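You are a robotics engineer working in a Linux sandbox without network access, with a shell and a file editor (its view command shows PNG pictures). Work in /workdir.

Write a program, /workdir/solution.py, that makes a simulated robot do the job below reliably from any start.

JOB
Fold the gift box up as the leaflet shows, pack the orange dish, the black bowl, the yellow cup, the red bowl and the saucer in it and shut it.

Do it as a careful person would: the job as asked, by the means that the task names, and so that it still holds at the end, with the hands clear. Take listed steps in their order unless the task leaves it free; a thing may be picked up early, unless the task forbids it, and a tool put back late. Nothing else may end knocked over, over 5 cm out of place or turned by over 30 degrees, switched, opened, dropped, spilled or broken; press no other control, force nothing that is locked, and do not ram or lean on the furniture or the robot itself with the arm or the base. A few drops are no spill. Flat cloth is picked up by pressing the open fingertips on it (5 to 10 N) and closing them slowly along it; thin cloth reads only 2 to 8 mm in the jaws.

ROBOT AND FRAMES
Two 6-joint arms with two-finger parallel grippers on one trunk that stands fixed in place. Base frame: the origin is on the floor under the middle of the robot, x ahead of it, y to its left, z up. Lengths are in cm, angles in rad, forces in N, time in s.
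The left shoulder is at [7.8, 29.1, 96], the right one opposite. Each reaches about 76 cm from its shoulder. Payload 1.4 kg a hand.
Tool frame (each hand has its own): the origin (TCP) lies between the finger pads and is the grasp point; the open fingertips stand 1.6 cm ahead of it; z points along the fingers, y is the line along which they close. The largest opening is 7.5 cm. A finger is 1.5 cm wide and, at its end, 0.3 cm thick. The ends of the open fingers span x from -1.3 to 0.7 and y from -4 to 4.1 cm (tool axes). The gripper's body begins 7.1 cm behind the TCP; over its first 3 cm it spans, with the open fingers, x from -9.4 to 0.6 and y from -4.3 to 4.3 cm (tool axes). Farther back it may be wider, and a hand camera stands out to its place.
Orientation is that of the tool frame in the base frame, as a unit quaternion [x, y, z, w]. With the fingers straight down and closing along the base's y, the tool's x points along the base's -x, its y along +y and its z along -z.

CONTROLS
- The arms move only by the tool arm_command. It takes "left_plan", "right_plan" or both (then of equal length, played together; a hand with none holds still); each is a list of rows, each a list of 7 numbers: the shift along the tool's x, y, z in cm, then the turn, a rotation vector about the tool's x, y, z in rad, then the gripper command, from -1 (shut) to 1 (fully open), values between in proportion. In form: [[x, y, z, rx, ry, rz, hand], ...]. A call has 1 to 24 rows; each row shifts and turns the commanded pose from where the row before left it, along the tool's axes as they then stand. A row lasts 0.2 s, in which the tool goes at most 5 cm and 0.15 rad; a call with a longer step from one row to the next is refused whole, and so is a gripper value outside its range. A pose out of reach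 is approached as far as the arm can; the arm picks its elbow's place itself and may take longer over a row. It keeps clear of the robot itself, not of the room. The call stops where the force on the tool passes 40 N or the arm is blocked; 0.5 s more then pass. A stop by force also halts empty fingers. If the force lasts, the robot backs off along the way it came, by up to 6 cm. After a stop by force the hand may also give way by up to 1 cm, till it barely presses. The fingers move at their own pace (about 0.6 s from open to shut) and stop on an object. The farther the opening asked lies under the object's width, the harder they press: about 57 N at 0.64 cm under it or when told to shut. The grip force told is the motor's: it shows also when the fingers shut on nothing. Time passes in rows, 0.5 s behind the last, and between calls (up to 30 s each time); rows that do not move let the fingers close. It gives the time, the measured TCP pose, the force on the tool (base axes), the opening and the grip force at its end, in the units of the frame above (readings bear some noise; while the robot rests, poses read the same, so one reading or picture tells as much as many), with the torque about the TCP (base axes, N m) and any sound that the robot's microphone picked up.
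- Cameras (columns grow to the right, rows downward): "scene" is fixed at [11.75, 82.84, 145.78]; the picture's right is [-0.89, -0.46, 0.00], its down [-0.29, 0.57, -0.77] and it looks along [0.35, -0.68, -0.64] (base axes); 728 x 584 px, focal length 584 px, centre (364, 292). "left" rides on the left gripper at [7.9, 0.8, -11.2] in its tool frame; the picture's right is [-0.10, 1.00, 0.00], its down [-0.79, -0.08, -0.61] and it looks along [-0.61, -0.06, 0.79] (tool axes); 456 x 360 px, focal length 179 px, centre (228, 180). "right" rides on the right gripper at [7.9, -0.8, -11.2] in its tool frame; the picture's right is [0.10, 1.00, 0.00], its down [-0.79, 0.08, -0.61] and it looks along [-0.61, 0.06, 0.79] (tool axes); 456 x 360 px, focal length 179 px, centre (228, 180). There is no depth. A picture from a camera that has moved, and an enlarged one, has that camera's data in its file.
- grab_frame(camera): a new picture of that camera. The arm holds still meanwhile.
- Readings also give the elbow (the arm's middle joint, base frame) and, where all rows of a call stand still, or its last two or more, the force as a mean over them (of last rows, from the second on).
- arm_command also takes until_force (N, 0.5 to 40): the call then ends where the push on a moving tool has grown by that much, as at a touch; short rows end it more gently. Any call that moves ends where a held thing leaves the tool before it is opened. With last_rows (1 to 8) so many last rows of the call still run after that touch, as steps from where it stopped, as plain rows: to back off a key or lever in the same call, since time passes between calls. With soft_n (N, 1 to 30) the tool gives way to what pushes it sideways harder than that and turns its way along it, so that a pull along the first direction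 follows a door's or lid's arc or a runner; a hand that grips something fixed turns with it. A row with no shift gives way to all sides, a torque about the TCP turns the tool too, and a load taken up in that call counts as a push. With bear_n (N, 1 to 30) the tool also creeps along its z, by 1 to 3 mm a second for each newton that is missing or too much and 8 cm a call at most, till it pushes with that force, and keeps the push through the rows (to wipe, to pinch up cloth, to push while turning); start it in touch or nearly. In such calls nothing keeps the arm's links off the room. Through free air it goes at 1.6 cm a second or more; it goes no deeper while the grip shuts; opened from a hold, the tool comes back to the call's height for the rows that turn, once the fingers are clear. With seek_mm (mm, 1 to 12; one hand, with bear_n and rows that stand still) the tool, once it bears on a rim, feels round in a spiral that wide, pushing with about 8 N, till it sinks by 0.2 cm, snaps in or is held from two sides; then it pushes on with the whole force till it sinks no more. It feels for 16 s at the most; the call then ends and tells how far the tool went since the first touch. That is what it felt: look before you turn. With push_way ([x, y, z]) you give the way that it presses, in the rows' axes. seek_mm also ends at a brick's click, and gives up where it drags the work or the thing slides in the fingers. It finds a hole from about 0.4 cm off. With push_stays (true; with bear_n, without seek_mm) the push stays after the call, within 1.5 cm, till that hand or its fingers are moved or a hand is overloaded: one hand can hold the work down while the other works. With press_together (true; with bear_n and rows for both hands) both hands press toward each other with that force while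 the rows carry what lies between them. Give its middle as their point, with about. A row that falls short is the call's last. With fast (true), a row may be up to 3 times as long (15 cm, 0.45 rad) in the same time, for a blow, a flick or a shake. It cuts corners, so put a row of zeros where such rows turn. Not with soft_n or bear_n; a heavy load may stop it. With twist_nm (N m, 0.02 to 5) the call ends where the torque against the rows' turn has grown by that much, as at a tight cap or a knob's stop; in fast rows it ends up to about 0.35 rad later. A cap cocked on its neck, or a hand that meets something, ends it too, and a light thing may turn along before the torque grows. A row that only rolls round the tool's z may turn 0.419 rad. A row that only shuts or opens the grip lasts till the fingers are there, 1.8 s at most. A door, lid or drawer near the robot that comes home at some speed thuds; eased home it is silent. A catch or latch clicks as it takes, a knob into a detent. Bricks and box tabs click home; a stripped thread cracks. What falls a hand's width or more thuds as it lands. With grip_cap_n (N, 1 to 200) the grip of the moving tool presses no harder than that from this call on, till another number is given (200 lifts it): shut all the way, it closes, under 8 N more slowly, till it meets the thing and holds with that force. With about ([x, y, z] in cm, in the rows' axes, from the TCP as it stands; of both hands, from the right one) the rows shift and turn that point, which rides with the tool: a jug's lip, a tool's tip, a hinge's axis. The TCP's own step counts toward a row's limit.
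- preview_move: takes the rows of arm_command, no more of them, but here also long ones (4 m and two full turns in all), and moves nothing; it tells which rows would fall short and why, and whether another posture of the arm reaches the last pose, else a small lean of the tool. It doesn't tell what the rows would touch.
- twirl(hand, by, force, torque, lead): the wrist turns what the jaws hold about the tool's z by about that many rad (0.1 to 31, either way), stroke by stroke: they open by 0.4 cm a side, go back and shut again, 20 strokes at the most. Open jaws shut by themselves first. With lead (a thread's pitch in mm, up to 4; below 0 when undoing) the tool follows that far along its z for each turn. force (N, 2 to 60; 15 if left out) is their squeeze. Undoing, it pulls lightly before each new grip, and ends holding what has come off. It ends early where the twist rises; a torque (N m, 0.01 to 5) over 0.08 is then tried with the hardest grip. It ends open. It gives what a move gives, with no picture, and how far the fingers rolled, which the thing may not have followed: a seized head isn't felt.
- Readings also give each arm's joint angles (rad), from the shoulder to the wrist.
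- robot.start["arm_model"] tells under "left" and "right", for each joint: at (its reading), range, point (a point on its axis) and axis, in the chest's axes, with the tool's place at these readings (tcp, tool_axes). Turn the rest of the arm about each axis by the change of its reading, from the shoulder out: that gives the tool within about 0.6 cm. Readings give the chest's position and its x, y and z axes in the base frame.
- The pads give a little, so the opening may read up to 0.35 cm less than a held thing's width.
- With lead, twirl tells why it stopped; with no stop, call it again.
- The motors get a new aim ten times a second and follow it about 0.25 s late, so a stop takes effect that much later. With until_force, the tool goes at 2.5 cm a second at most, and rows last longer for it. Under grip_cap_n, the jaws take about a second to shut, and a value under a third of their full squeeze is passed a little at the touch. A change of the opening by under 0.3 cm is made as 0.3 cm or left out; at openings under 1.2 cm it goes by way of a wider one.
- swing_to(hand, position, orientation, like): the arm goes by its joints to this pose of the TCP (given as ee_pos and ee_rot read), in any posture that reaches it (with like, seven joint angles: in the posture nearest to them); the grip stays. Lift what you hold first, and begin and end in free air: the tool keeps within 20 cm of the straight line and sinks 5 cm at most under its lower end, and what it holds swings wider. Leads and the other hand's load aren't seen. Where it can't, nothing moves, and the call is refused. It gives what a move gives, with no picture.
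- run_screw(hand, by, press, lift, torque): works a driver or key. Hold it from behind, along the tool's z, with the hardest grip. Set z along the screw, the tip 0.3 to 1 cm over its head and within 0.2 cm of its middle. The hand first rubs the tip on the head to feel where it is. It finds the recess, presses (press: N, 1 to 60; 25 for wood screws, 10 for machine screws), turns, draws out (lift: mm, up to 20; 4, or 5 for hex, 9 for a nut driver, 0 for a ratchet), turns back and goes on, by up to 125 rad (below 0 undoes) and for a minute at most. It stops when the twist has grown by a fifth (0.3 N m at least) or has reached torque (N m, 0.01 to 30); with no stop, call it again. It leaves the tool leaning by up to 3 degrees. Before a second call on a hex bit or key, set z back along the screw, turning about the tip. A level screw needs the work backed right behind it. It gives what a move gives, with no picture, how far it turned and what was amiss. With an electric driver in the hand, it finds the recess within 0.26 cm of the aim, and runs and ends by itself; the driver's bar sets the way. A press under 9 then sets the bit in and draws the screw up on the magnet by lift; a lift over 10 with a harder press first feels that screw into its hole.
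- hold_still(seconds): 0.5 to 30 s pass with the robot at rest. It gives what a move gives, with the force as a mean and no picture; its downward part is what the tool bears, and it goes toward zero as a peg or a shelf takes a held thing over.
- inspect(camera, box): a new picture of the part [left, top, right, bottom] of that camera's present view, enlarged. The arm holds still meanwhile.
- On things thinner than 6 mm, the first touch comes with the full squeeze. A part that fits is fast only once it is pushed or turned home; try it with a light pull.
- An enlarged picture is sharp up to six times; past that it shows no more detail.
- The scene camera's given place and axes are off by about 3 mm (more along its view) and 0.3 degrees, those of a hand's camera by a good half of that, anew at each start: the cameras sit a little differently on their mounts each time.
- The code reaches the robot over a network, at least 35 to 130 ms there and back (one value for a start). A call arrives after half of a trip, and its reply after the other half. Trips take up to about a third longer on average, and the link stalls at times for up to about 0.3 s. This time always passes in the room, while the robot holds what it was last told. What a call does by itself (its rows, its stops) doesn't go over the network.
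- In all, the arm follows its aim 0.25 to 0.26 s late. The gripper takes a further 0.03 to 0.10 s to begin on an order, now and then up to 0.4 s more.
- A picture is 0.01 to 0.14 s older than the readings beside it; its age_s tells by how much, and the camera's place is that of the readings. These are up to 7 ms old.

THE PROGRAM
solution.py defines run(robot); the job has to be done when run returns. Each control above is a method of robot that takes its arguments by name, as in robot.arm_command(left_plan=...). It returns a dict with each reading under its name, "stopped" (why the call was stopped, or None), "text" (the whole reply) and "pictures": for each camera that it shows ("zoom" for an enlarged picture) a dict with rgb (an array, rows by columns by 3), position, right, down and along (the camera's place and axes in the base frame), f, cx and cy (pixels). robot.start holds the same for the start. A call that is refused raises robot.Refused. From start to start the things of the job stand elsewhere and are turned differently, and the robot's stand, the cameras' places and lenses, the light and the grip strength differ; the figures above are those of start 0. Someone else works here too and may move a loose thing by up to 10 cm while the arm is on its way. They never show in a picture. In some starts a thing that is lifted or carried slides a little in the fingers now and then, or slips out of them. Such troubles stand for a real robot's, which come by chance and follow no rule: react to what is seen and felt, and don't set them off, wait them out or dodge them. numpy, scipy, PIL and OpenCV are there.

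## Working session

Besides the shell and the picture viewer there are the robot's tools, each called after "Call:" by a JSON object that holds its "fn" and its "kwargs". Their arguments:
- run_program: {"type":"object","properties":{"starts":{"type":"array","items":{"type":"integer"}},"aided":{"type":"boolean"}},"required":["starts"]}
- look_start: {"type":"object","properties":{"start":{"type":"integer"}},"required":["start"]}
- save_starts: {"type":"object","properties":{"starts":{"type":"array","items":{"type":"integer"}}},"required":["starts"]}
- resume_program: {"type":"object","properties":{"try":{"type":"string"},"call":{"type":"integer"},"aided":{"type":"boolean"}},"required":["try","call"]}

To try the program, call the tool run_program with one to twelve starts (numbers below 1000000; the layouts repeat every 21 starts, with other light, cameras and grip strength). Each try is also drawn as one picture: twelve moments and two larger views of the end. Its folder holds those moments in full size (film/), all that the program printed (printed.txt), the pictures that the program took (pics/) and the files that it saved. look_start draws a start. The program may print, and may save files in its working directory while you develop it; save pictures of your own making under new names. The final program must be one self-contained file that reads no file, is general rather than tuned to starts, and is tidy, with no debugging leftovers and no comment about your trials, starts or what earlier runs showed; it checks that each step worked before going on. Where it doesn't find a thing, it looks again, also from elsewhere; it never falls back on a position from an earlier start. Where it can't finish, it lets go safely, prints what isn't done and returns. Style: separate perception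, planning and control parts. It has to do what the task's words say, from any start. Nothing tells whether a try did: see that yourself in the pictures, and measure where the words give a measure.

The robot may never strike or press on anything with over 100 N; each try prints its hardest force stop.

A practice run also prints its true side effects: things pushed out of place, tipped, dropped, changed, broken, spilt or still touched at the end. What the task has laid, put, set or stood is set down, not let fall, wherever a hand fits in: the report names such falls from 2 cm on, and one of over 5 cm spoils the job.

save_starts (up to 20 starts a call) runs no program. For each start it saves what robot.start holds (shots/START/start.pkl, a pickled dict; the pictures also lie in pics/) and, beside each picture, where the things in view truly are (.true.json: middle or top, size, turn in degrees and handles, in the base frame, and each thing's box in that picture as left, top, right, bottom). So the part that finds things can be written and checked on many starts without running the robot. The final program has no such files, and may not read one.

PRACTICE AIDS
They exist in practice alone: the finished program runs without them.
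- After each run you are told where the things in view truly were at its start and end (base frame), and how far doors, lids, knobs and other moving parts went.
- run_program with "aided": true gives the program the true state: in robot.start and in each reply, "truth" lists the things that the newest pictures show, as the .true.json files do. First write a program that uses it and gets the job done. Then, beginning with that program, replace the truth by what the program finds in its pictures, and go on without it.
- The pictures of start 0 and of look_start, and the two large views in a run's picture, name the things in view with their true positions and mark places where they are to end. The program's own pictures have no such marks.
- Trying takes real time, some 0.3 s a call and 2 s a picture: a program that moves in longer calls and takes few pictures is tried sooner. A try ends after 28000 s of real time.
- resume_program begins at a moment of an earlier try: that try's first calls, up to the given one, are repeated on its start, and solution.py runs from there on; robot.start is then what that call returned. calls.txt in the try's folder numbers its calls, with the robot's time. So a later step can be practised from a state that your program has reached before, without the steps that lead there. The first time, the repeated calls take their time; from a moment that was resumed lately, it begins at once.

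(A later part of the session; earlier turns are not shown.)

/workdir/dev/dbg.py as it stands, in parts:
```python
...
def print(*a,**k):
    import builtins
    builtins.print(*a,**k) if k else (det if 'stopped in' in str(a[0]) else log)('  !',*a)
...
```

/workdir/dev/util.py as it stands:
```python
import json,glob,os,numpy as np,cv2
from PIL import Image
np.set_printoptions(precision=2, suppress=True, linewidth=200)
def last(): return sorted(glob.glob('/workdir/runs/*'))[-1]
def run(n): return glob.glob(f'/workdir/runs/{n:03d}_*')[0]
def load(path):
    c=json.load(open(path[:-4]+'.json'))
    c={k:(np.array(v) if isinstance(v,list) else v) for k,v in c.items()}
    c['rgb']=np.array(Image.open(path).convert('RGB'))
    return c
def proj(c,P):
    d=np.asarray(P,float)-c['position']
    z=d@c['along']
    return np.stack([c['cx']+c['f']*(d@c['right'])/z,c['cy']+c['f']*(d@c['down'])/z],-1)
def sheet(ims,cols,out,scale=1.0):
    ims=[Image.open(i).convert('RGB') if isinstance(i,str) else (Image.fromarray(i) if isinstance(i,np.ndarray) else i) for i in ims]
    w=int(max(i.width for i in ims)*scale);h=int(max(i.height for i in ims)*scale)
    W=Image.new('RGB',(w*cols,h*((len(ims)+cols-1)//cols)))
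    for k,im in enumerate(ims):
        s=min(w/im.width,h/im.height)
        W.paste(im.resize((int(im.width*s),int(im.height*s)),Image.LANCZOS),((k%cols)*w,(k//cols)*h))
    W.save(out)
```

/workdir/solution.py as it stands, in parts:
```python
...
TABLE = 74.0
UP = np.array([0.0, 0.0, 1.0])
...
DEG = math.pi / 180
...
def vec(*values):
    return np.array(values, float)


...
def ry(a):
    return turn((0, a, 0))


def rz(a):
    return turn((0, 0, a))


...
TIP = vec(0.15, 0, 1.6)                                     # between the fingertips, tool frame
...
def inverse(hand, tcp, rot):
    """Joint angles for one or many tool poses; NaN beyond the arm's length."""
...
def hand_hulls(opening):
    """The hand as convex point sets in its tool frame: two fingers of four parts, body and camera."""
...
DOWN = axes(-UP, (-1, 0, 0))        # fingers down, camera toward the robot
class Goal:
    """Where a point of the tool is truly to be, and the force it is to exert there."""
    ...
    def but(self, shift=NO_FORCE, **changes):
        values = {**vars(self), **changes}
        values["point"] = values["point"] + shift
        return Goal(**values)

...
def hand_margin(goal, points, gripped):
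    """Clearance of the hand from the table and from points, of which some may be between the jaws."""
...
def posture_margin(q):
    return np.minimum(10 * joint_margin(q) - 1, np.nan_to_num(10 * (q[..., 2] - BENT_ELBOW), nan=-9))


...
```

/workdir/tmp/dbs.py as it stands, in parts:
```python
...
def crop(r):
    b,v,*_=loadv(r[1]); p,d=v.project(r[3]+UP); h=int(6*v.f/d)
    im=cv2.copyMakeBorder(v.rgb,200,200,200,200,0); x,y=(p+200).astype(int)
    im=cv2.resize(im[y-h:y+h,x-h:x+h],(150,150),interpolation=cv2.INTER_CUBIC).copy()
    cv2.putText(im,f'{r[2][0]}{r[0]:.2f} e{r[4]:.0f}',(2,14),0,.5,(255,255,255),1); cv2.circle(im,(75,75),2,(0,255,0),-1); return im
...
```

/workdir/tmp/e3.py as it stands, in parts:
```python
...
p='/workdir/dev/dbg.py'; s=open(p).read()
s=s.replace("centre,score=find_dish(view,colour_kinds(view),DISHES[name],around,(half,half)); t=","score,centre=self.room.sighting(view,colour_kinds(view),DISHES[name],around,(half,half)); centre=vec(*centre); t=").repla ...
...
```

```bash
cd /workdir && cat > tmp/reach.py <<'E'
import sys; sys.path.insert(0,'/workdir')
from solution import *
np.set_printoptions(precision=2,suppress=True,linewidth=200)
for roll in (0,20,35,50,70,90):
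    row=[]
    for lean in (24,32,40,44,48,52,56,60,64):
        rot=ry(-lean*DEG)@DOWN@rz(roll*DEG)
        best=None
        ok=[]
        for r in np.arange(40,80,0.5):
            g=Goal(vec(6+r,30,TABLE+0.4),rot,TIP,0.0)
            g2=g.but(4*UP)
            m=min(posture_margin(inverse('left',x.tcp,x.rot)) for x in (g,g2))
            if m>0: ok.append(r)
        hm=hand_margin(g,np.zeros((0,3)),np.zeros(0,bool))
        # underside slope over the first 3.5 cm
        pts=np.vstack([h for k,h in enumerate(hand_hulls(0.0)) if k in (0,1,4,5)])@rot.T+g.tcp-g.point
        row.append(f"{lean}: {min(ok,default=0):.0f}-{max(ok,default=0):.1f} m{hm:.1f}")
    print(roll,' | '.join(row))
E
python3 tmp/reach.py; sed -n 1,200p dev/dbg.py
```

```text
0 24: 40-58.0 m1.5 | 32: 40-61.5 m1.5 | 40: 40-65.0 m1.5 | 44: 40-66.5 m1.1 | 48: 40-68.0 m0.0 | 52: 40-69.5 m-1.0 | 56: 40-70.5 m-2.1 | 60: 40-72.0 m-3.2 | 64: 40-73.0 m-4.2
20 24: 40-58.0 m1.5 | 32: 40-61.5 m1.5 | 40: 40-65.0 m1.4 | 44: 40-66.5 m1.0 | 48: 40-68.0 m-0.1 | 52: 40-69.5 m-1.2 | 56: 40-71.0 m-2.2 | 60: 40-72.0 m-3.3 | 64: 40-73.0 m-4.4
35 24: 40-58.5 m1.5 | 32: 40-62.0 m1.5 | 40: 40-65.5 m1.3 | 44: 40-67.0 m1.2 | 48: 40-68.5 m0.4 | 52: 40-70.0 m-0.6 | 56: 40-71.0 m-1.7 | 60: 40-72.0 m-2.7 | 64: 40-73.0 m-3.8
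50 24: 40-59.5 m1.5 | 32: 40-63.0 m1.5 | 40: 40-66.0 m1.3 | 44: 40-67.5 m1.1 | 48: 40-69.0 m0.9 | 52: 40-70.5 m0.4 | 56: 40-71.5 m-0.6 | 60: 40-72.5 m-1.6 | 64: 42-73.0 m-2.6
70 24: 40-60.5 m1.5 | 32: 40-64.0 m1.5 | 40: 40-67.0 m1.3 | 44: 40-68.5 m1.1 | 48: 40-70.0 m0.9 | 52: 40-71.0 m0.7 | 56: 40-72.0 m0.4 | 60: 40-73.0 m0.0 | 64: 43-73.5 m-0.7
90 24: 40-62.0 m1.5 | 32: 40-65.5 m1.5 | 40: 40-68.5 m1.3 | 44: 40-69.5 m1.2 | 48: 40-71.0 m1.0 | 52: 40-72.0 m0.8 | 56: 40-72.5 m0.5 | 60: 41-73.5 m-0.1 | 64: 44-74.0 m-0.7

import pickle, traceback, base64, time, json, zlib, sys, types
np.set_printoptions(precision=2, suppress=True, linewidth=200)
LOG=open('log.txt','w'); DET=open('detail.txt','w')
def det(*a): print(*a,file=DET,flush=True)
def log(*a): print(*a,file=LOG,flush=True); det(*a)
D=math.degrees; RAD=math.radians
def overlay(box,view):
    z=2 if view.rgb.shape[1]<500 else 1.25
    im=cv2.resize(view.rgb,None,fx=z,fy=z,interpolation=cv2.INTER_CUBIC).copy()
    index,points,across,miss,w=match_rims(box,view,3)
    for p,m,ww in zip(view.project(points)[0],miss,w):
        cv2.circle(im,tuple(((p+.5)*z*4).astype(int).tolist()),5,(0,255,0) if ww>.2 and abs(m)<1.5*(1 if z==2 else 2) else (255,0,0),-1,cv2.LINE_AA,2)
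    return im
class Spy:
    def __init__(s,robot,n): s.r=robot; s.n=n; s.start=robot.start; s.Refused=robot.Refused; s.truth={}; s.fresh={}; s.t=0; s.upd(robot.start)
    def upd(s,r):
        if r.get('truth'):
            s.fresh={t['name']:t for t in r['truth']}; s.truth.update(s.fresh)
        s.t=r.get('t',s.t)
    def __getattr__(s,name):
        def f(**k):
            s.n+=1
            r=getattr(s.r,name)(**k); s.upd(r)
            if r.get('stopped'): (det if 'left the tool' in r['stopped'] else log)('  ',s.n,'STOP',r['stopped'][11:62])
            for l in r['text'].split('\n'):
                if any(w in l for w in('click','heard','short','thud')) and name!='preview_move': log('  ',s.n,'TXT',l.replace('out of reach, approached as far as the arm can','SHORT')[:130])
            return r
        return f
def tname(n): return 'gift box '+n.replace('near','left').replace('far','right').replace('wing','lid wing').replace('flap','lid flap')
def short(n): return 'Fw' if n=='far wing' else ''.join(w[0] for w in n.split()) if ' ' in n else n
def state_line(rig,names=None,truth=None):
    b=rig.box; T=truth or rig.robot.fresh; t=T.get('gift box'); out=[]
    for n in NAMES[1:]:
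        now=T.get(tname(n),{}).get('now'); a=D(b.angles[n])
        if (names is None and abs(a)>3 and not 83<a<93) or n in (names or ()) or (now is not None and abs(now-a)>(5 if names is None else 7) and n not in('wall top','inner wall')):
            out.append(f"{short(n)} {a:.0f}"+(f"±{D(rig.belief.spread(n)):.0f}" if rig.belief.spread(n)>.04 else '')+(f"/{now:.0f}" if now is not None else ''))
    return f"{b.x:.0f},{b.y:.0f},{D(b.yaw):.0f}"+(f"(e{math.hypot(t['centre'][0]-b.x,t['centre'][1]-b.y):.1f})"+(f" tilt{t['tilt']}" if t['tilt']>2 else '') if t else '')+' '+' '.join(out)
def show(rig,hand,goal):
    a=rig.arms[hand]; b=rig.box; at=goal.at
    det(f"   {rig.robot.n} {hand[0]} at",b.local(a.point(at)).round(1),'goal',b.local(goal.point).round(1),'drot',np.degrees(b.rot.T@rotvec_of(a.pose()[1]@goal.rot.T)).round(),'F',(b.rot.T@a.load(at)).round(),'o',a.opening,a.squeeze,rig.devs[hand].split(']')[1])
def freeze(job):
    r=job.rig.robot; job.rig.robot=None; pic=job.rig.scene_picture; job.rig.scene_picture={**pic,'rgb':np.zeros_like(pic['rgb'])}
    try: return pickle.dumps((r.n,r.truth,job))
    finally: job.rig.robot=r; job.rig.scene_picture=pic
_m=sys.modules.setdefault('sol',types.ModuleType('sol'))
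for _k,_v in list(globals().items()):
    if isinstance(_v,type) and _v.__module__==Job.__module__: setattr(_m,_k,_v)
for _k,_v in vars(_m).items():
    if isinstance(_v,type): _v.__module__='sol'
def mark(job,tag=''):
    open(f's{job.rig.robot.n}.pkl','wb').write(zlib.compress(freeze(job)))
    if tag: log('MARK',job.rig.robot.n,tag)
def tfold(rig,n): return RAD(rig.robot.truth[tname(n)]['now'])
_update=Belief.update
def update(self,view,*a,**k):
    rig=JOB.rig; before=(self.mean.copy(),self.cov.copy()); ok=_update(self,view,*a,**k); f=self.last_fit
    d={k:v for k,v in vars(view).items() if k not in('log','rgb')}
    open(f'v{rig.robot.n:04d}.pkl','wb').write(zlib.compress(pickle.dumps((before,d,cv2.imencode('.png',view.rgb)[1],rig.robot.fresh,self.mean,self.locked,self.contents))))
    det(f" {rig.robot.n} {'look' if ok else 'NOFIT'} {'scene' if view.rgb.shape[1]>500 else 'hand'} sh{f.share:.2f}/{f.matched}/{f.surprise:.0f}",state_line(rig))
    if not ok: NOFIT.append(rig.robot.n)
    cv2.imwrite(f'o{rig.robot.n:04d}.jpg',overlay(rig.box,view)[...,::-1],[1,85])
    return ok
NOFIT=[]
Belief.update=update
_spot=Packing.spot_dish
def spot(self,hand,name,around,half,least=0.2):
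    view=self.rig.view(hand); score,centre=self.room.sighting(view,colour_kinds(view),DISHES[name],around,(half,half)); centre=vec(*centre); t=self.rig.robot.fresh.get(name)
    det(f' {self.rig.robot.n} spot {name} {score:.2f}',centre.round(1),t and (t['centre'],t.get('tilt')))
    im=cv2.resize(view.rgb,None,fx=2,fy=2,interpolation=cv2.INTER_CUBIC)
    for p in view.project(centre+DISHES[name].points)[0]: cv2.circle(im,tuple(((p+.5)*8).astype(int).tolist()),5,(0,255,0),-1,cv2.LINE_AA,2)
    cv2.imwrite(f'o{self.rig.robot.n:04d}.jpg',im[...,::-1],[1,85])
    return centre if score>least+0.02*half else None
Packing.spot_dish=spot
_move=Rig.move
def move(self,goals,speed=10.0,free=False,**k):
    _move(self,goals,speed,free,**k)
    if not free:
        for h in goals: show(self,h,goals[h][-1])
Rig.move=move
_play=Rig.play
def play(self,plans,**k):
    n0=self.robot.n; ends={h:self.arms[h].aim_pose for h in plans}
    def dev(h,pose): a=self.arms[h]; return f"{h[0]} dev {(pose[0]-a.read_pose[0]).round(1)} {np.linalg.norm(pose[0]-a.read_pose[0]):.1f} {np.linalg.norm(rotvec_of(pose[1]@a.read_pose[1].T)):.2f} W{np.linalg.norm(a.wrench[:3]):.0f}"
    try: _play(self,plans,**k)
    except Setback as e:
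        if 'stopped in row' in str(e) and 'left the' not in str(e):
            row=int(str(e).split()[3])+24*(self.robot.n-n0-1)
            for h,rows in plans.items():
                t,R=ends[h]
                for r in rows[row:][::-1]: R=R@turn(r[3:6]).T; t=t-R@vec(*r[:3])
                log('     ',dev(h,(t,R)),row,len(rows))
        raise
    self.devs={h:dev(h,ends[h]) for h in plans}
Rig.play=play
def print(*a,**k):
    import builtins
    builtins.print(*a,**k) if k else (det if 'stopped in' in str(a[0]) else log)('  !',*a)
_carry_out=Job.carry_out
def carry_out(self,task):
    r=self.rig.robot; mark(self); w=task.way; n,t=r.n,r.t; NOFIT.clear()
    head=f"{n} {type(task).__name__} {short(task.name)} {w.hand[0]}({','.join(f'{x:.1f}' for x in w.style if np.ndim(x)==0)})"
    det('##',head,task.holder and task.holder.style)
    try: _carry_out(self,task)
    finally:
        extra=''
        if task.name in DISHES:
            c=self.room.dishes.get(task.name); T=r.truth.get(task.name)
            extra=f" at {self.belief.contents.get(task.name) if c is None else self.box.local(c).round(1)} want {np.round(getattr(task,'spot',w.style[0])[:2],1)}"+(f" true {self.box.local(T['centre']).round(1)} tilt {T.get('tilt')}" if T else '')
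        if isinstance(task,(Drag,Slide)): extra=f"want {(task.path[-1]*vec(1,1,57.3)).round()} yaw/{r.fresh.get('gift box',{}).get('yaw')}"
        names=FRONT if isinstance(task,Roll) else ['back wall','lid'] if isinstance(task,(Lift,Push,Press)) else [task.name]
        log(head,f'{r.t-t:.0f}s',state_line(self.rig,names),extra,f'nofit{sorted(set(NOFIT))}' if NOFIT else '')
Job.carry_out=carry_out
def peek(job,tag,hand,names=('front wall','wall top','inner wall'),cams=('scene',)):
    f={}
    for c in (*cams,hand): job.rig.call('grab_frame',camera=c); f.update(job.rig.robot.fresh)
    a=job.arms[hand]; b=job.box; t=f.get('gift box',{})
    log(f"  {job.rig.robot.n} t{job.rig.robot.t:.0f} {tag}",' '.join(f"{short(n)} {f[tname(n)]['now']:.0f}" for n in names if tname(n) in f),t.get('centre'),t.get('yaw'),t.get('tilt'),f"S{a.squeeze:.0f} o{a.opening:.2f}",b.local(a.point(a.goal.at)).round(1),b.local(a.goal.point).round(1),(b.rot.T@a.load(a.goal.at)).round())
def main(job): job.work()
def run(robot):
    global JOB
    t0=time.time()
    try:
        if STATE:
            n,truth,JOB=min((pickle.loads(zlib.decompress(base64.b64decode(x))) for x in ([STATE] if isinstance(STATE,str) else STATE)),key=lambda m:sum(np.abs(a.read_pose[0]-robot.start[h+'_ee_pos']).sum() for h,a in m[2].arms.items())); JOB.rig.robot=Spy(robot,n); JOB.rig.robot.truth=truth
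            for a in JOB.arms.values():
                if hasattr(a,'sag'): a.aim=a.aim-a.sag; a.aim_pose=forward(a.hand,a.aim); del a.sag
        else:
            JOB=Job(Spy(robot,0)); JOB.survey(); log('begin',state_line(JOB.rig),list(JOB.room.dishes))
        main(JOB)
    except Exception: log(traceback.format_exc()[-500:])
    log(f'end {JOB.rig.robot.n} t{JOB.rig.robot.t:.0f} wall {time.time()-t0:.0f}')
_learn=Arm.note_free
def learn(self):
    lag=self.aim-self.q-JOINT_SLACK*self.heading
    if abs(lag).max()>0.025: det(f'  {JOB.rig.robot.n} RESYNC',self.hand[0],(lag*1000).round())
    _learn(self)
Arm.note_free=learn
Belief.guesses=[]; Belief.rumours=[]; Job.guesses=[]
```

```bash
cd /workdir && python3 - <<'E'
import sys,glob
sys.path.insert(0,'dev')
from util import *
from PIL import Image
r='runs/092_start117/'
f=Image.open(r+'film/11_1400s.png'); print(f.size)
f10=Image.open(r+'film/10_1239s.png')
w,h=f.size
c=(int(w*.33),int(h*.33),int(w*.7),int(h*.7))
sheet([Image.open(r+'pics/630_left.png').crop((60,0,330,213)).resize((760,600),Image.LANCZOS),Image.open(r+'pics/654_left.png').crop((226,0,456,230)).resize((600,600),Image.LANCZOS),f10.crop(c).resize((760,600),Image.LANCZOS),f.crop(c).resize((760,600),Image.LANCZOS)],2,'tmp/s.png',1)
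E
sed -n '/^PANELS/,/^class Dish/p' src/b_models.py | head -130
```

```text
(640, 400)
PANELS = blank_panels()
NAMES = list(PANELS)
SLOTS = [[(s * x, y) for x, y in ((2.67, -7.8), (6.34, -7.8), (6.34, -8.25), (2.67, -8.25))]
         for s in (-1, 1)]


FRONT, LID = ["front wall", "wall top", "inner wall"], ["back wall", "lid"]       # creases that turn together


def chain_of(name):
    return next((chain for chain in (FRONT, LID) if name in chain), [name])


def creases_of(name):
    return ["wall top", "inner wall"] if name == "inner wall" else [name]


def kept_angle(peak):
    """The angle that a panel springs back to from its farthest fold."""
    return CREASE_KEEPS * max(0.0, peak - CREASE_YIELD)


def crease_moment(name, angle, rest):
    """What it takes to hold a panel at an angle, when it lay at rest at another."""
    return PANELS[name].strength * min(1.0, (angle - rest) / (rest / CREASE_KEEPS + CREASE_YIELD - rest))


class Box:
    """Where the box stands, how far each crease is folded, whether the tabs are home and what lies where in it."""

    def __init__(self, x, y, yaw, angles=None, locked=False, contents=()):
        self.x, self.y, self.yaw = x, y, yaw
        self.angles = dict(angles or dict.fromkeys(NAMES[1:], 0.0))
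        self.locked, self.contents = locked, dict(contents)

    @property
    def place(self):
        return vec(self.x, self.y, self.yaw)

    def copy(self, **changes):
        box = self.placed(*self.place)
        box.angles.update(changes)
        return box

    def fold(self, name):
        """A panel's angle; the inner wall's is taken over both creases at the top of the front wall."""
        return sum(self.angles[crease] for crease in creases_of(name))

    def folded(self, name, angle):
        return self.copy(**dict.fromkeys(creases_of(name), angle / len(creases_of(name))))

    def without(self, dish):
        box = self.copy()
        del box.contents[dish]
        return box

    def in_lids_way(self):
        """The packed dishes that the flap or a wing would come down on."""
        return [name for name, (x, y, _) in self.contents.items() if max(abs(x) - 0.2, -y) + DISHES[name].radius > 7.15]

    def placed(self, x, y, yaw):
        return Box(x, y, yaw, self.angles, self.locked, self.contents)

    @property
    def rot(self):
        return rz(self.yaw)

    def point(self, local):
        return vec(self.x, self.y, TABLE) + self.rot @ np.asarray(local, float)

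    def local(self, point):
        return (np.asarray(point, float) - vec(self.x, self.y, TABLE)) @ self.rot

    def frames(self):
        """Per panel (R, t), taking points of the flat blank's middle plane to the base frame."""
        frames = {"floor": (self.rot, vec(self.x, self.y, TABLE + CARD / 2))}
        for name in NAMES[1:]:
            panel = PANELS[name]
            rot, shift = frames[panel.parent]
            own = turn(panel.axis * self.angles[name])
            frames[name] = (rot @ own, shift + rot @ (panel.hinge - own @ panel.hinge))
        return frames

    def hinge(self, name):
        """A crease's middle, its axis, and the outward and upward ways of its panel at angle 0."""
        panel = PANELS[name]
        rot, shift = self.frames()[panel.parent]
        return rot @ panel.hinge + shift, rot @ panel.axis, rot @ panel.outward, rot[:, 2]


def inside(outline, points):
    """Which of the 2-d points lie in the polygon."""
    a, b = outline[None], np.roll(outline, -1, 0)[None]
    x, y = points[:, :1], points[:, 1:2]
    spans = (a[..., 1] > y) != (b[..., 1] > y)
    cross = a[..., 0] + (y - a[..., 1]) * (b[..., 0] - a[..., 0]) / (b[..., 1] - a[..., 1] + 1e-12)
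    return (spans & (x < cross)).sum(1) % 2 == 1


def card_samples(spacing=1.1):
    """Points all over the flat blank, with the index of the panel that each lies on."""
    rows = []
    for k, panel in enumerate(PANELS.values()):
        low, high = panel.outline.min(0), panel.outline.max(0)
        grid = np.array(list(itertools.product(np.arange(low[0] + 0.6, high[0], spacing),
                                               np.arange(low[1] + 0.6, high[1], spacing))))
        rim = [a + (b - a) * part for a, b in zip(panel.outline, np.roll(panel.outline, -1, 0))
               for part in steps(0, 1, 0.7 / np.linalg.norm(b - a))]
        rows += [(k, x, y, 0) for x, y in (*grid[inside(panel.outline, grid)], *rim)]
    rows = np.array(rows)
    return rows[:, 0].astype(int), rows[:, 1:]


CARD_PANEL, CARD_POINT = card_samples()


def card_points(box):
    frames = box.frames()
    rots, shifts = (np.array([frames[name][k] for name in NAMES]) for k in (0, 1))
    return np.einsum("nij,nj->ni", rots[CARD_PANEL], CARD_POINT) + shifts[CARD_PANEL]


# ======================================================================================
# Models: the dishes and the leaflet
# ======================================================================================

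class Dish:
```

View /workdir/tmp/s.png

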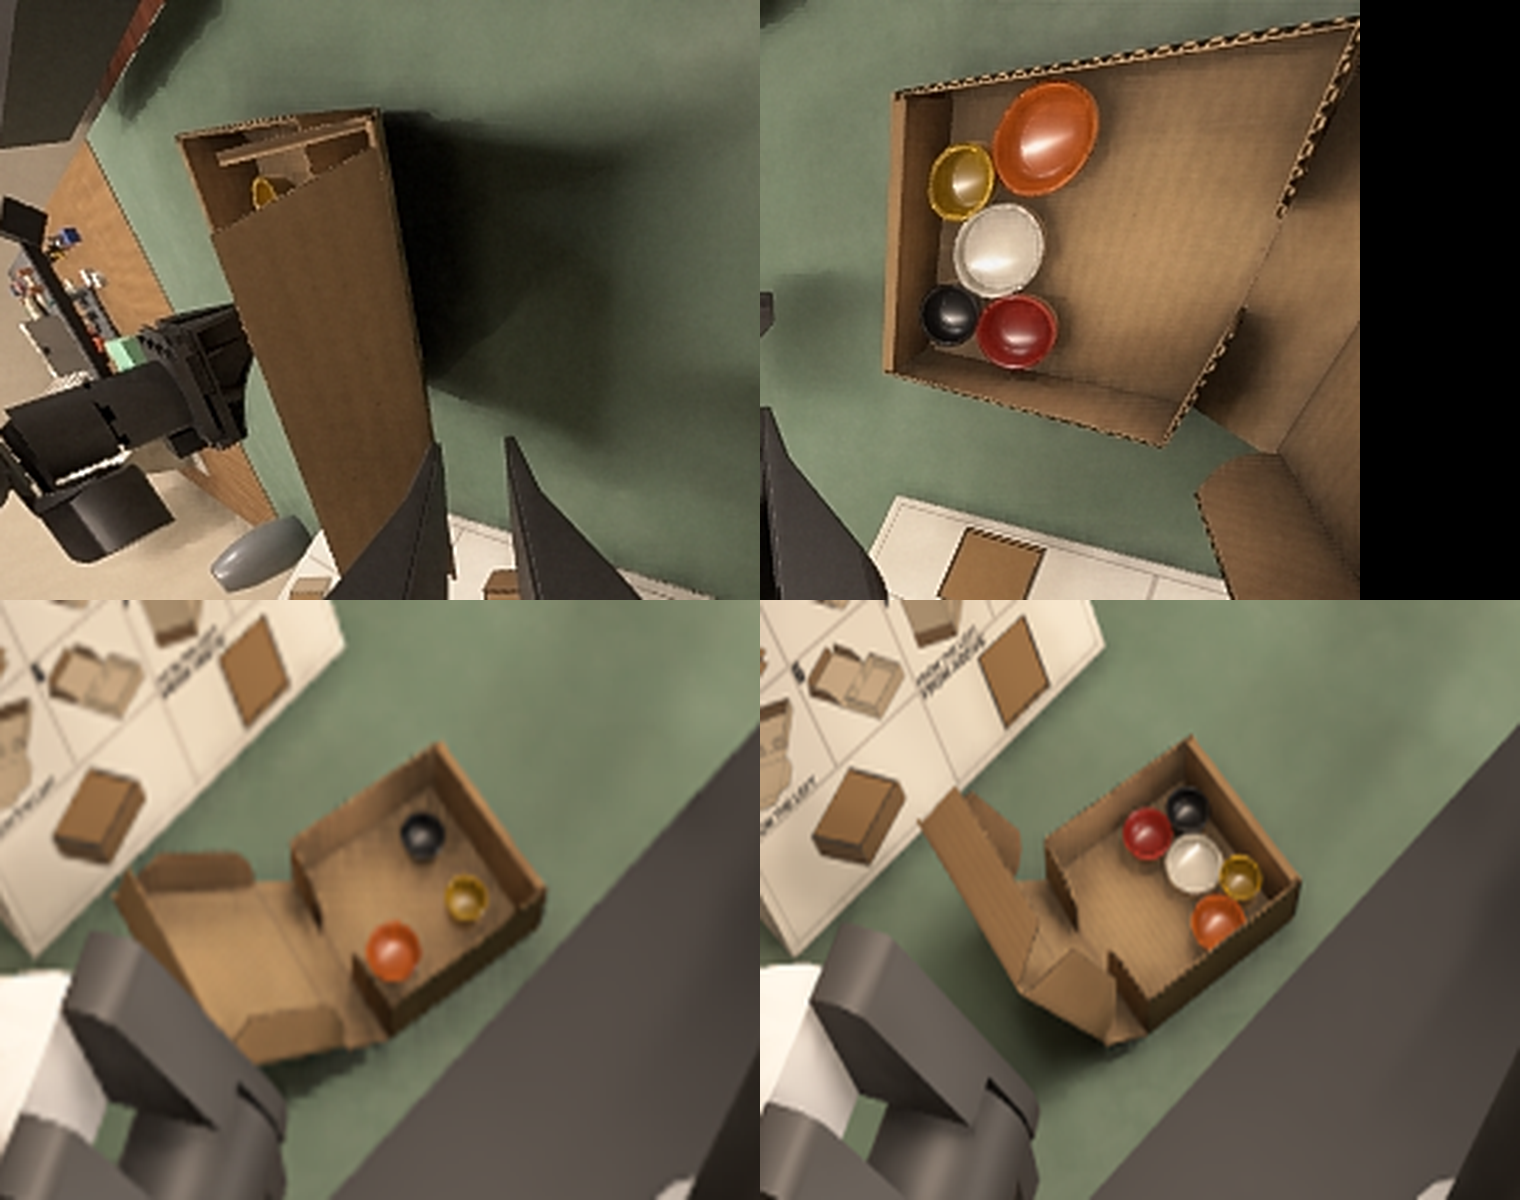

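```bash
cd /workdir && python3 - <<'E'
import sys,glob
sys.path.insert(0,'dev')
from util import *
from PIL import Image
ims=[]
for s,n in ((115,6),(113,2)):
    ps=sorted(glob.glob(f'runs/092_start{s}/pics/*.png'),key=lambda p:int(p.split('/')[-1].split('_')[0]))
    print([p.split('/')[-1] for p in ps[-n:]])
    ims+=[Image.open(p).convert('RGB').resize((456,360)) for p in ps[-n:]]
sheet(ims,4,'tmp/s.png',0.9)
E
tail -12 runs/092_start115/calls.txt
```

```text
['747_left.png', '753_left.png', '757_right.png', '761_left.png', '762_zoom.png', '785_left.png']
['659_zoom.png', '678_left.png']
716 1661.3 s arm_command
717 1663.5 s arm_command
718 1665.5 s arm_command
719 1668.7 s arm_command
720 1670.7 s arm_command
721 1672.7 s arm_command
722 1677.3 s hold_still
723 1680.3 s arm_command
724 1688.8 s hold_still
725 1688.9 s grab_frame
726 1699.5 s arm_command
727 1702.8 s arm_command
```

View /workdir/tmp/s.png

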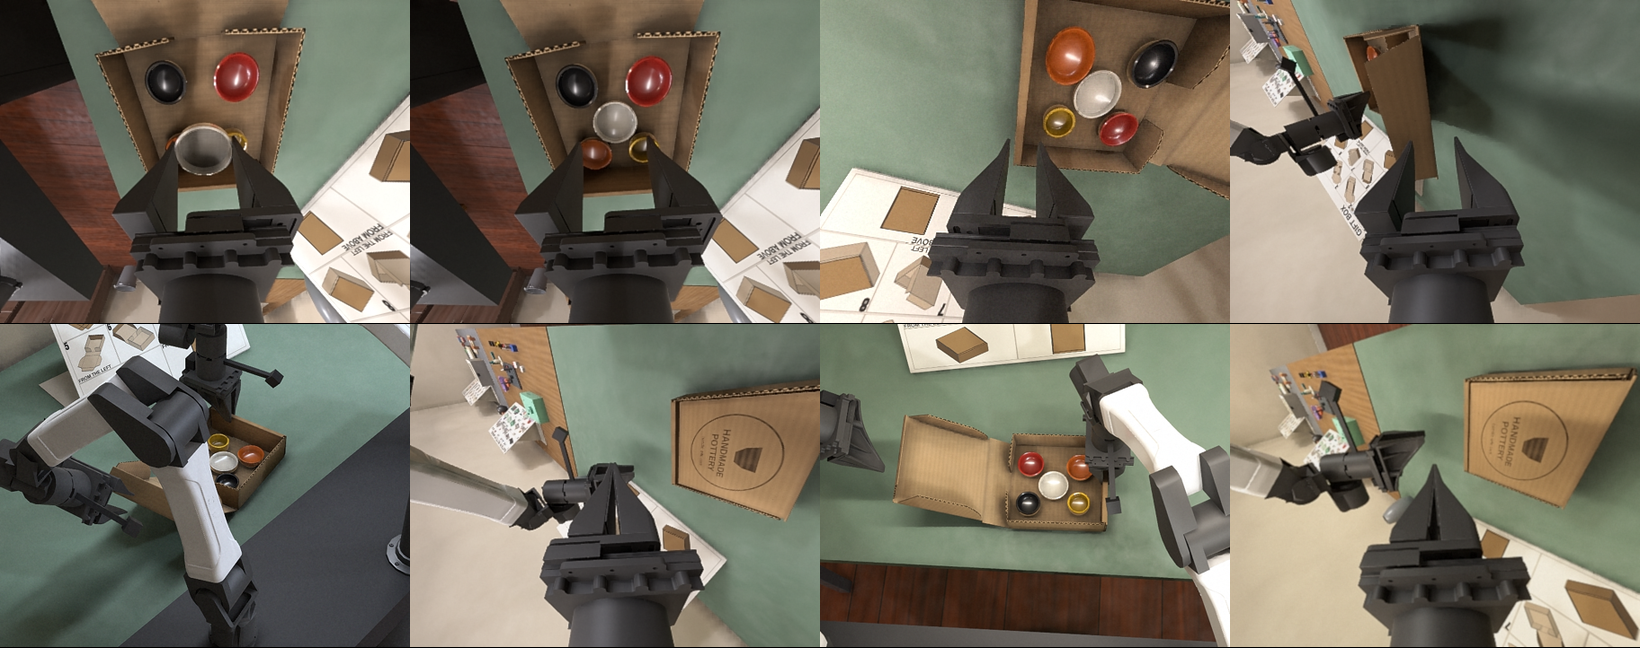

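```bash
cd /workdir && grep -n "grip_cap_n\|    def " src/f_job.py | sed -n '/def prise/,/def nudge/p' | cut -c1-150; cat tmp/ed.py; grep -n "flare\|lowest_tip\|Nip\|Draw\|IN_SIGHT\|trust(\|\.grip(" src/*.py | cut -c1-140
```

```text
301:    def prise(self, task):
306:        self.insist(hand, [taken.but(opening=squeezing)], 4, dwell=6, grip_cap_n=task.squeeze)
311:        def rolled(begin, end, step):
329:    def bend(self, task):
334:        self.insist(hand, [crease.fork(crease.rest, bite, task.PRESS)], 4, dwell=2, grip_cap_n=200)
344:    def flatten(self, task):
351:        self.insist(hand, task.stroke(crease, foot), 1.5, grip_cap_n=200, dwell=1)
362:    def swing(self, task):
380:    def review_result(self, hand, task, spread=0):
385:    def raise_front(self, task):
391:        self.insist(hand, path, 6, holder, grip_cap_n=200)
398:    def break_top(self, task):
424:    def tuck(self, task):
428:        def stroke(begin, end):
431:        def height_over(stage):
450:    def pinch_again(self, task):
456:    def pinch_walls(self, task, box, holder=None):
460:        self.insist(hand, path, 4, holder, dwell=2, grip_cap_n=200)
470:            self.insist(hand, path + [high.but(opening=2.2)], 5, holder, dwell=1, grip_cap_n=200)
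474:            self.insist(hand, [high.but(opening=0.0)], 4, holder, dwell=8, grip_cap_n=squeeze)
478:    def seat(self, task):
488:    def lift_lid(self, task):
494:        self.insist(hand, [astride.but(opening=1.0), astride.but(opening=0.0)], 5, dwell=4, grip_cap_n=16)
506:    def sweep(self, task, box, first, last, speed=8):
510:    def push_lid(self, task):
521:    def shut(self, task):
525:        def lean(first, last, slack, press):
528:        def bear(angle, press):
557:    def press_lid(self, task):
574:    def spot_dish(self, hand, name, around, half, least=0.2):
580:    def take(self, task):
609:            self.insist(hand, [goal.but(opening=0.0)], 4, dwell=dwell, grip_cap_n=self.GRIP)
614:    def holds(self, task):
618:    def set_down(self, hand, goal):
628:    def bring(self, task, taken):
633:        def check_grip():
649:    def transfer(self, task):
666:    def nudge(self, task):
def sub(path, old, new, count=1):
    p='/workdir/src/'+path; s=open(p).read()
    assert s.count(old)>=1, ('missing', path, old[:60])
    assert count!=1 or s.count(old)==1, ('many', path, old[:60])
    open(p,'w').write(s.replace(old,new))
def between(path, first, last, new):
    """replace from the start of `first` up to (not including) `last`"""
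    p='/workdir/src/'+path; s=open(p).read()
    assert s.count(first)==1, ('first', s.count(first), first[:60])
    i=s.index(first); j=s.index(last,i+len(first)) if last else len(s)
    open(p,'w').write(s[:i]+new+s[j:])
src/b_models.py:138:def lowest_tip(tcp, rot, opening):
src/b_models.py:363:        self.flare = math.atan2((diameter - foot) / 2, height)
src/c_see.py:404:        """Draws the model onto the edges that lie within span cm of it."""
src/d_plan.py:385:        goal = self.section(box.folded(side, SQUARE), style).grip(angle, self.OUT)
src/d_plan.py:390:        goal = crease.grip(crease.rest, self.OUT, opening)
src/d_plan.py:629:        goal = flap.grip(flap.rest, self.OUT, opening)
src/d_plan.py:760:    IN_SIGHT = 0.6      # how well it should see it between the open jaws
src/d_plan.py:780:    def trust(self, lean):
src/d_plan.py:801:class Nip(Grasp):
src/d_plan.py:804:    IN_SIGHT = 0.2
src/d_plan.py:816:    def trust(self, lean):
src/d_plan.py:837:class Draw(Nip):
src/d_plan.py:843:        super().__init__(name, spots, [DISHES[name].flare])
src/d_plan.py:846:        return Nip(self.name, [box.local(centre)], vec(40, 48, 56) * DEG)
src/d_plan.py:885:    """Draws a packed dish out of the lid's way, with the shut fingertips inside it."""
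src/d_plan2.py:211:            key = way.hand, task.grip(way.style)
src/d_plan2.py:248:        for kind in (Park, Draw):
src/f_job.py:600:        touch = goal.but((TABLE - lowest_tip(goal.tcp, goal.rot, goal.opening)) * UP, force=-4 * UP)
src/f_job.py:602:        centre[2] = lowest_tip(*arm.pose(), arm.opening)
src/f_job.py:603:        felt = self.spot_dish(hand, name, centre + self.PAD_GIVE * UP, 1.5, taking.IN_SIGHT)
src/f_job.py:605:            centre[:2] += (felt - centre)[:2] * taking.trust(grip[0])
src/f_job.py:698:              Park: Packing.transfer, Draw: Packing.transfer, Pack: Packing.transfer, Nudge: Packing.nudge}
```

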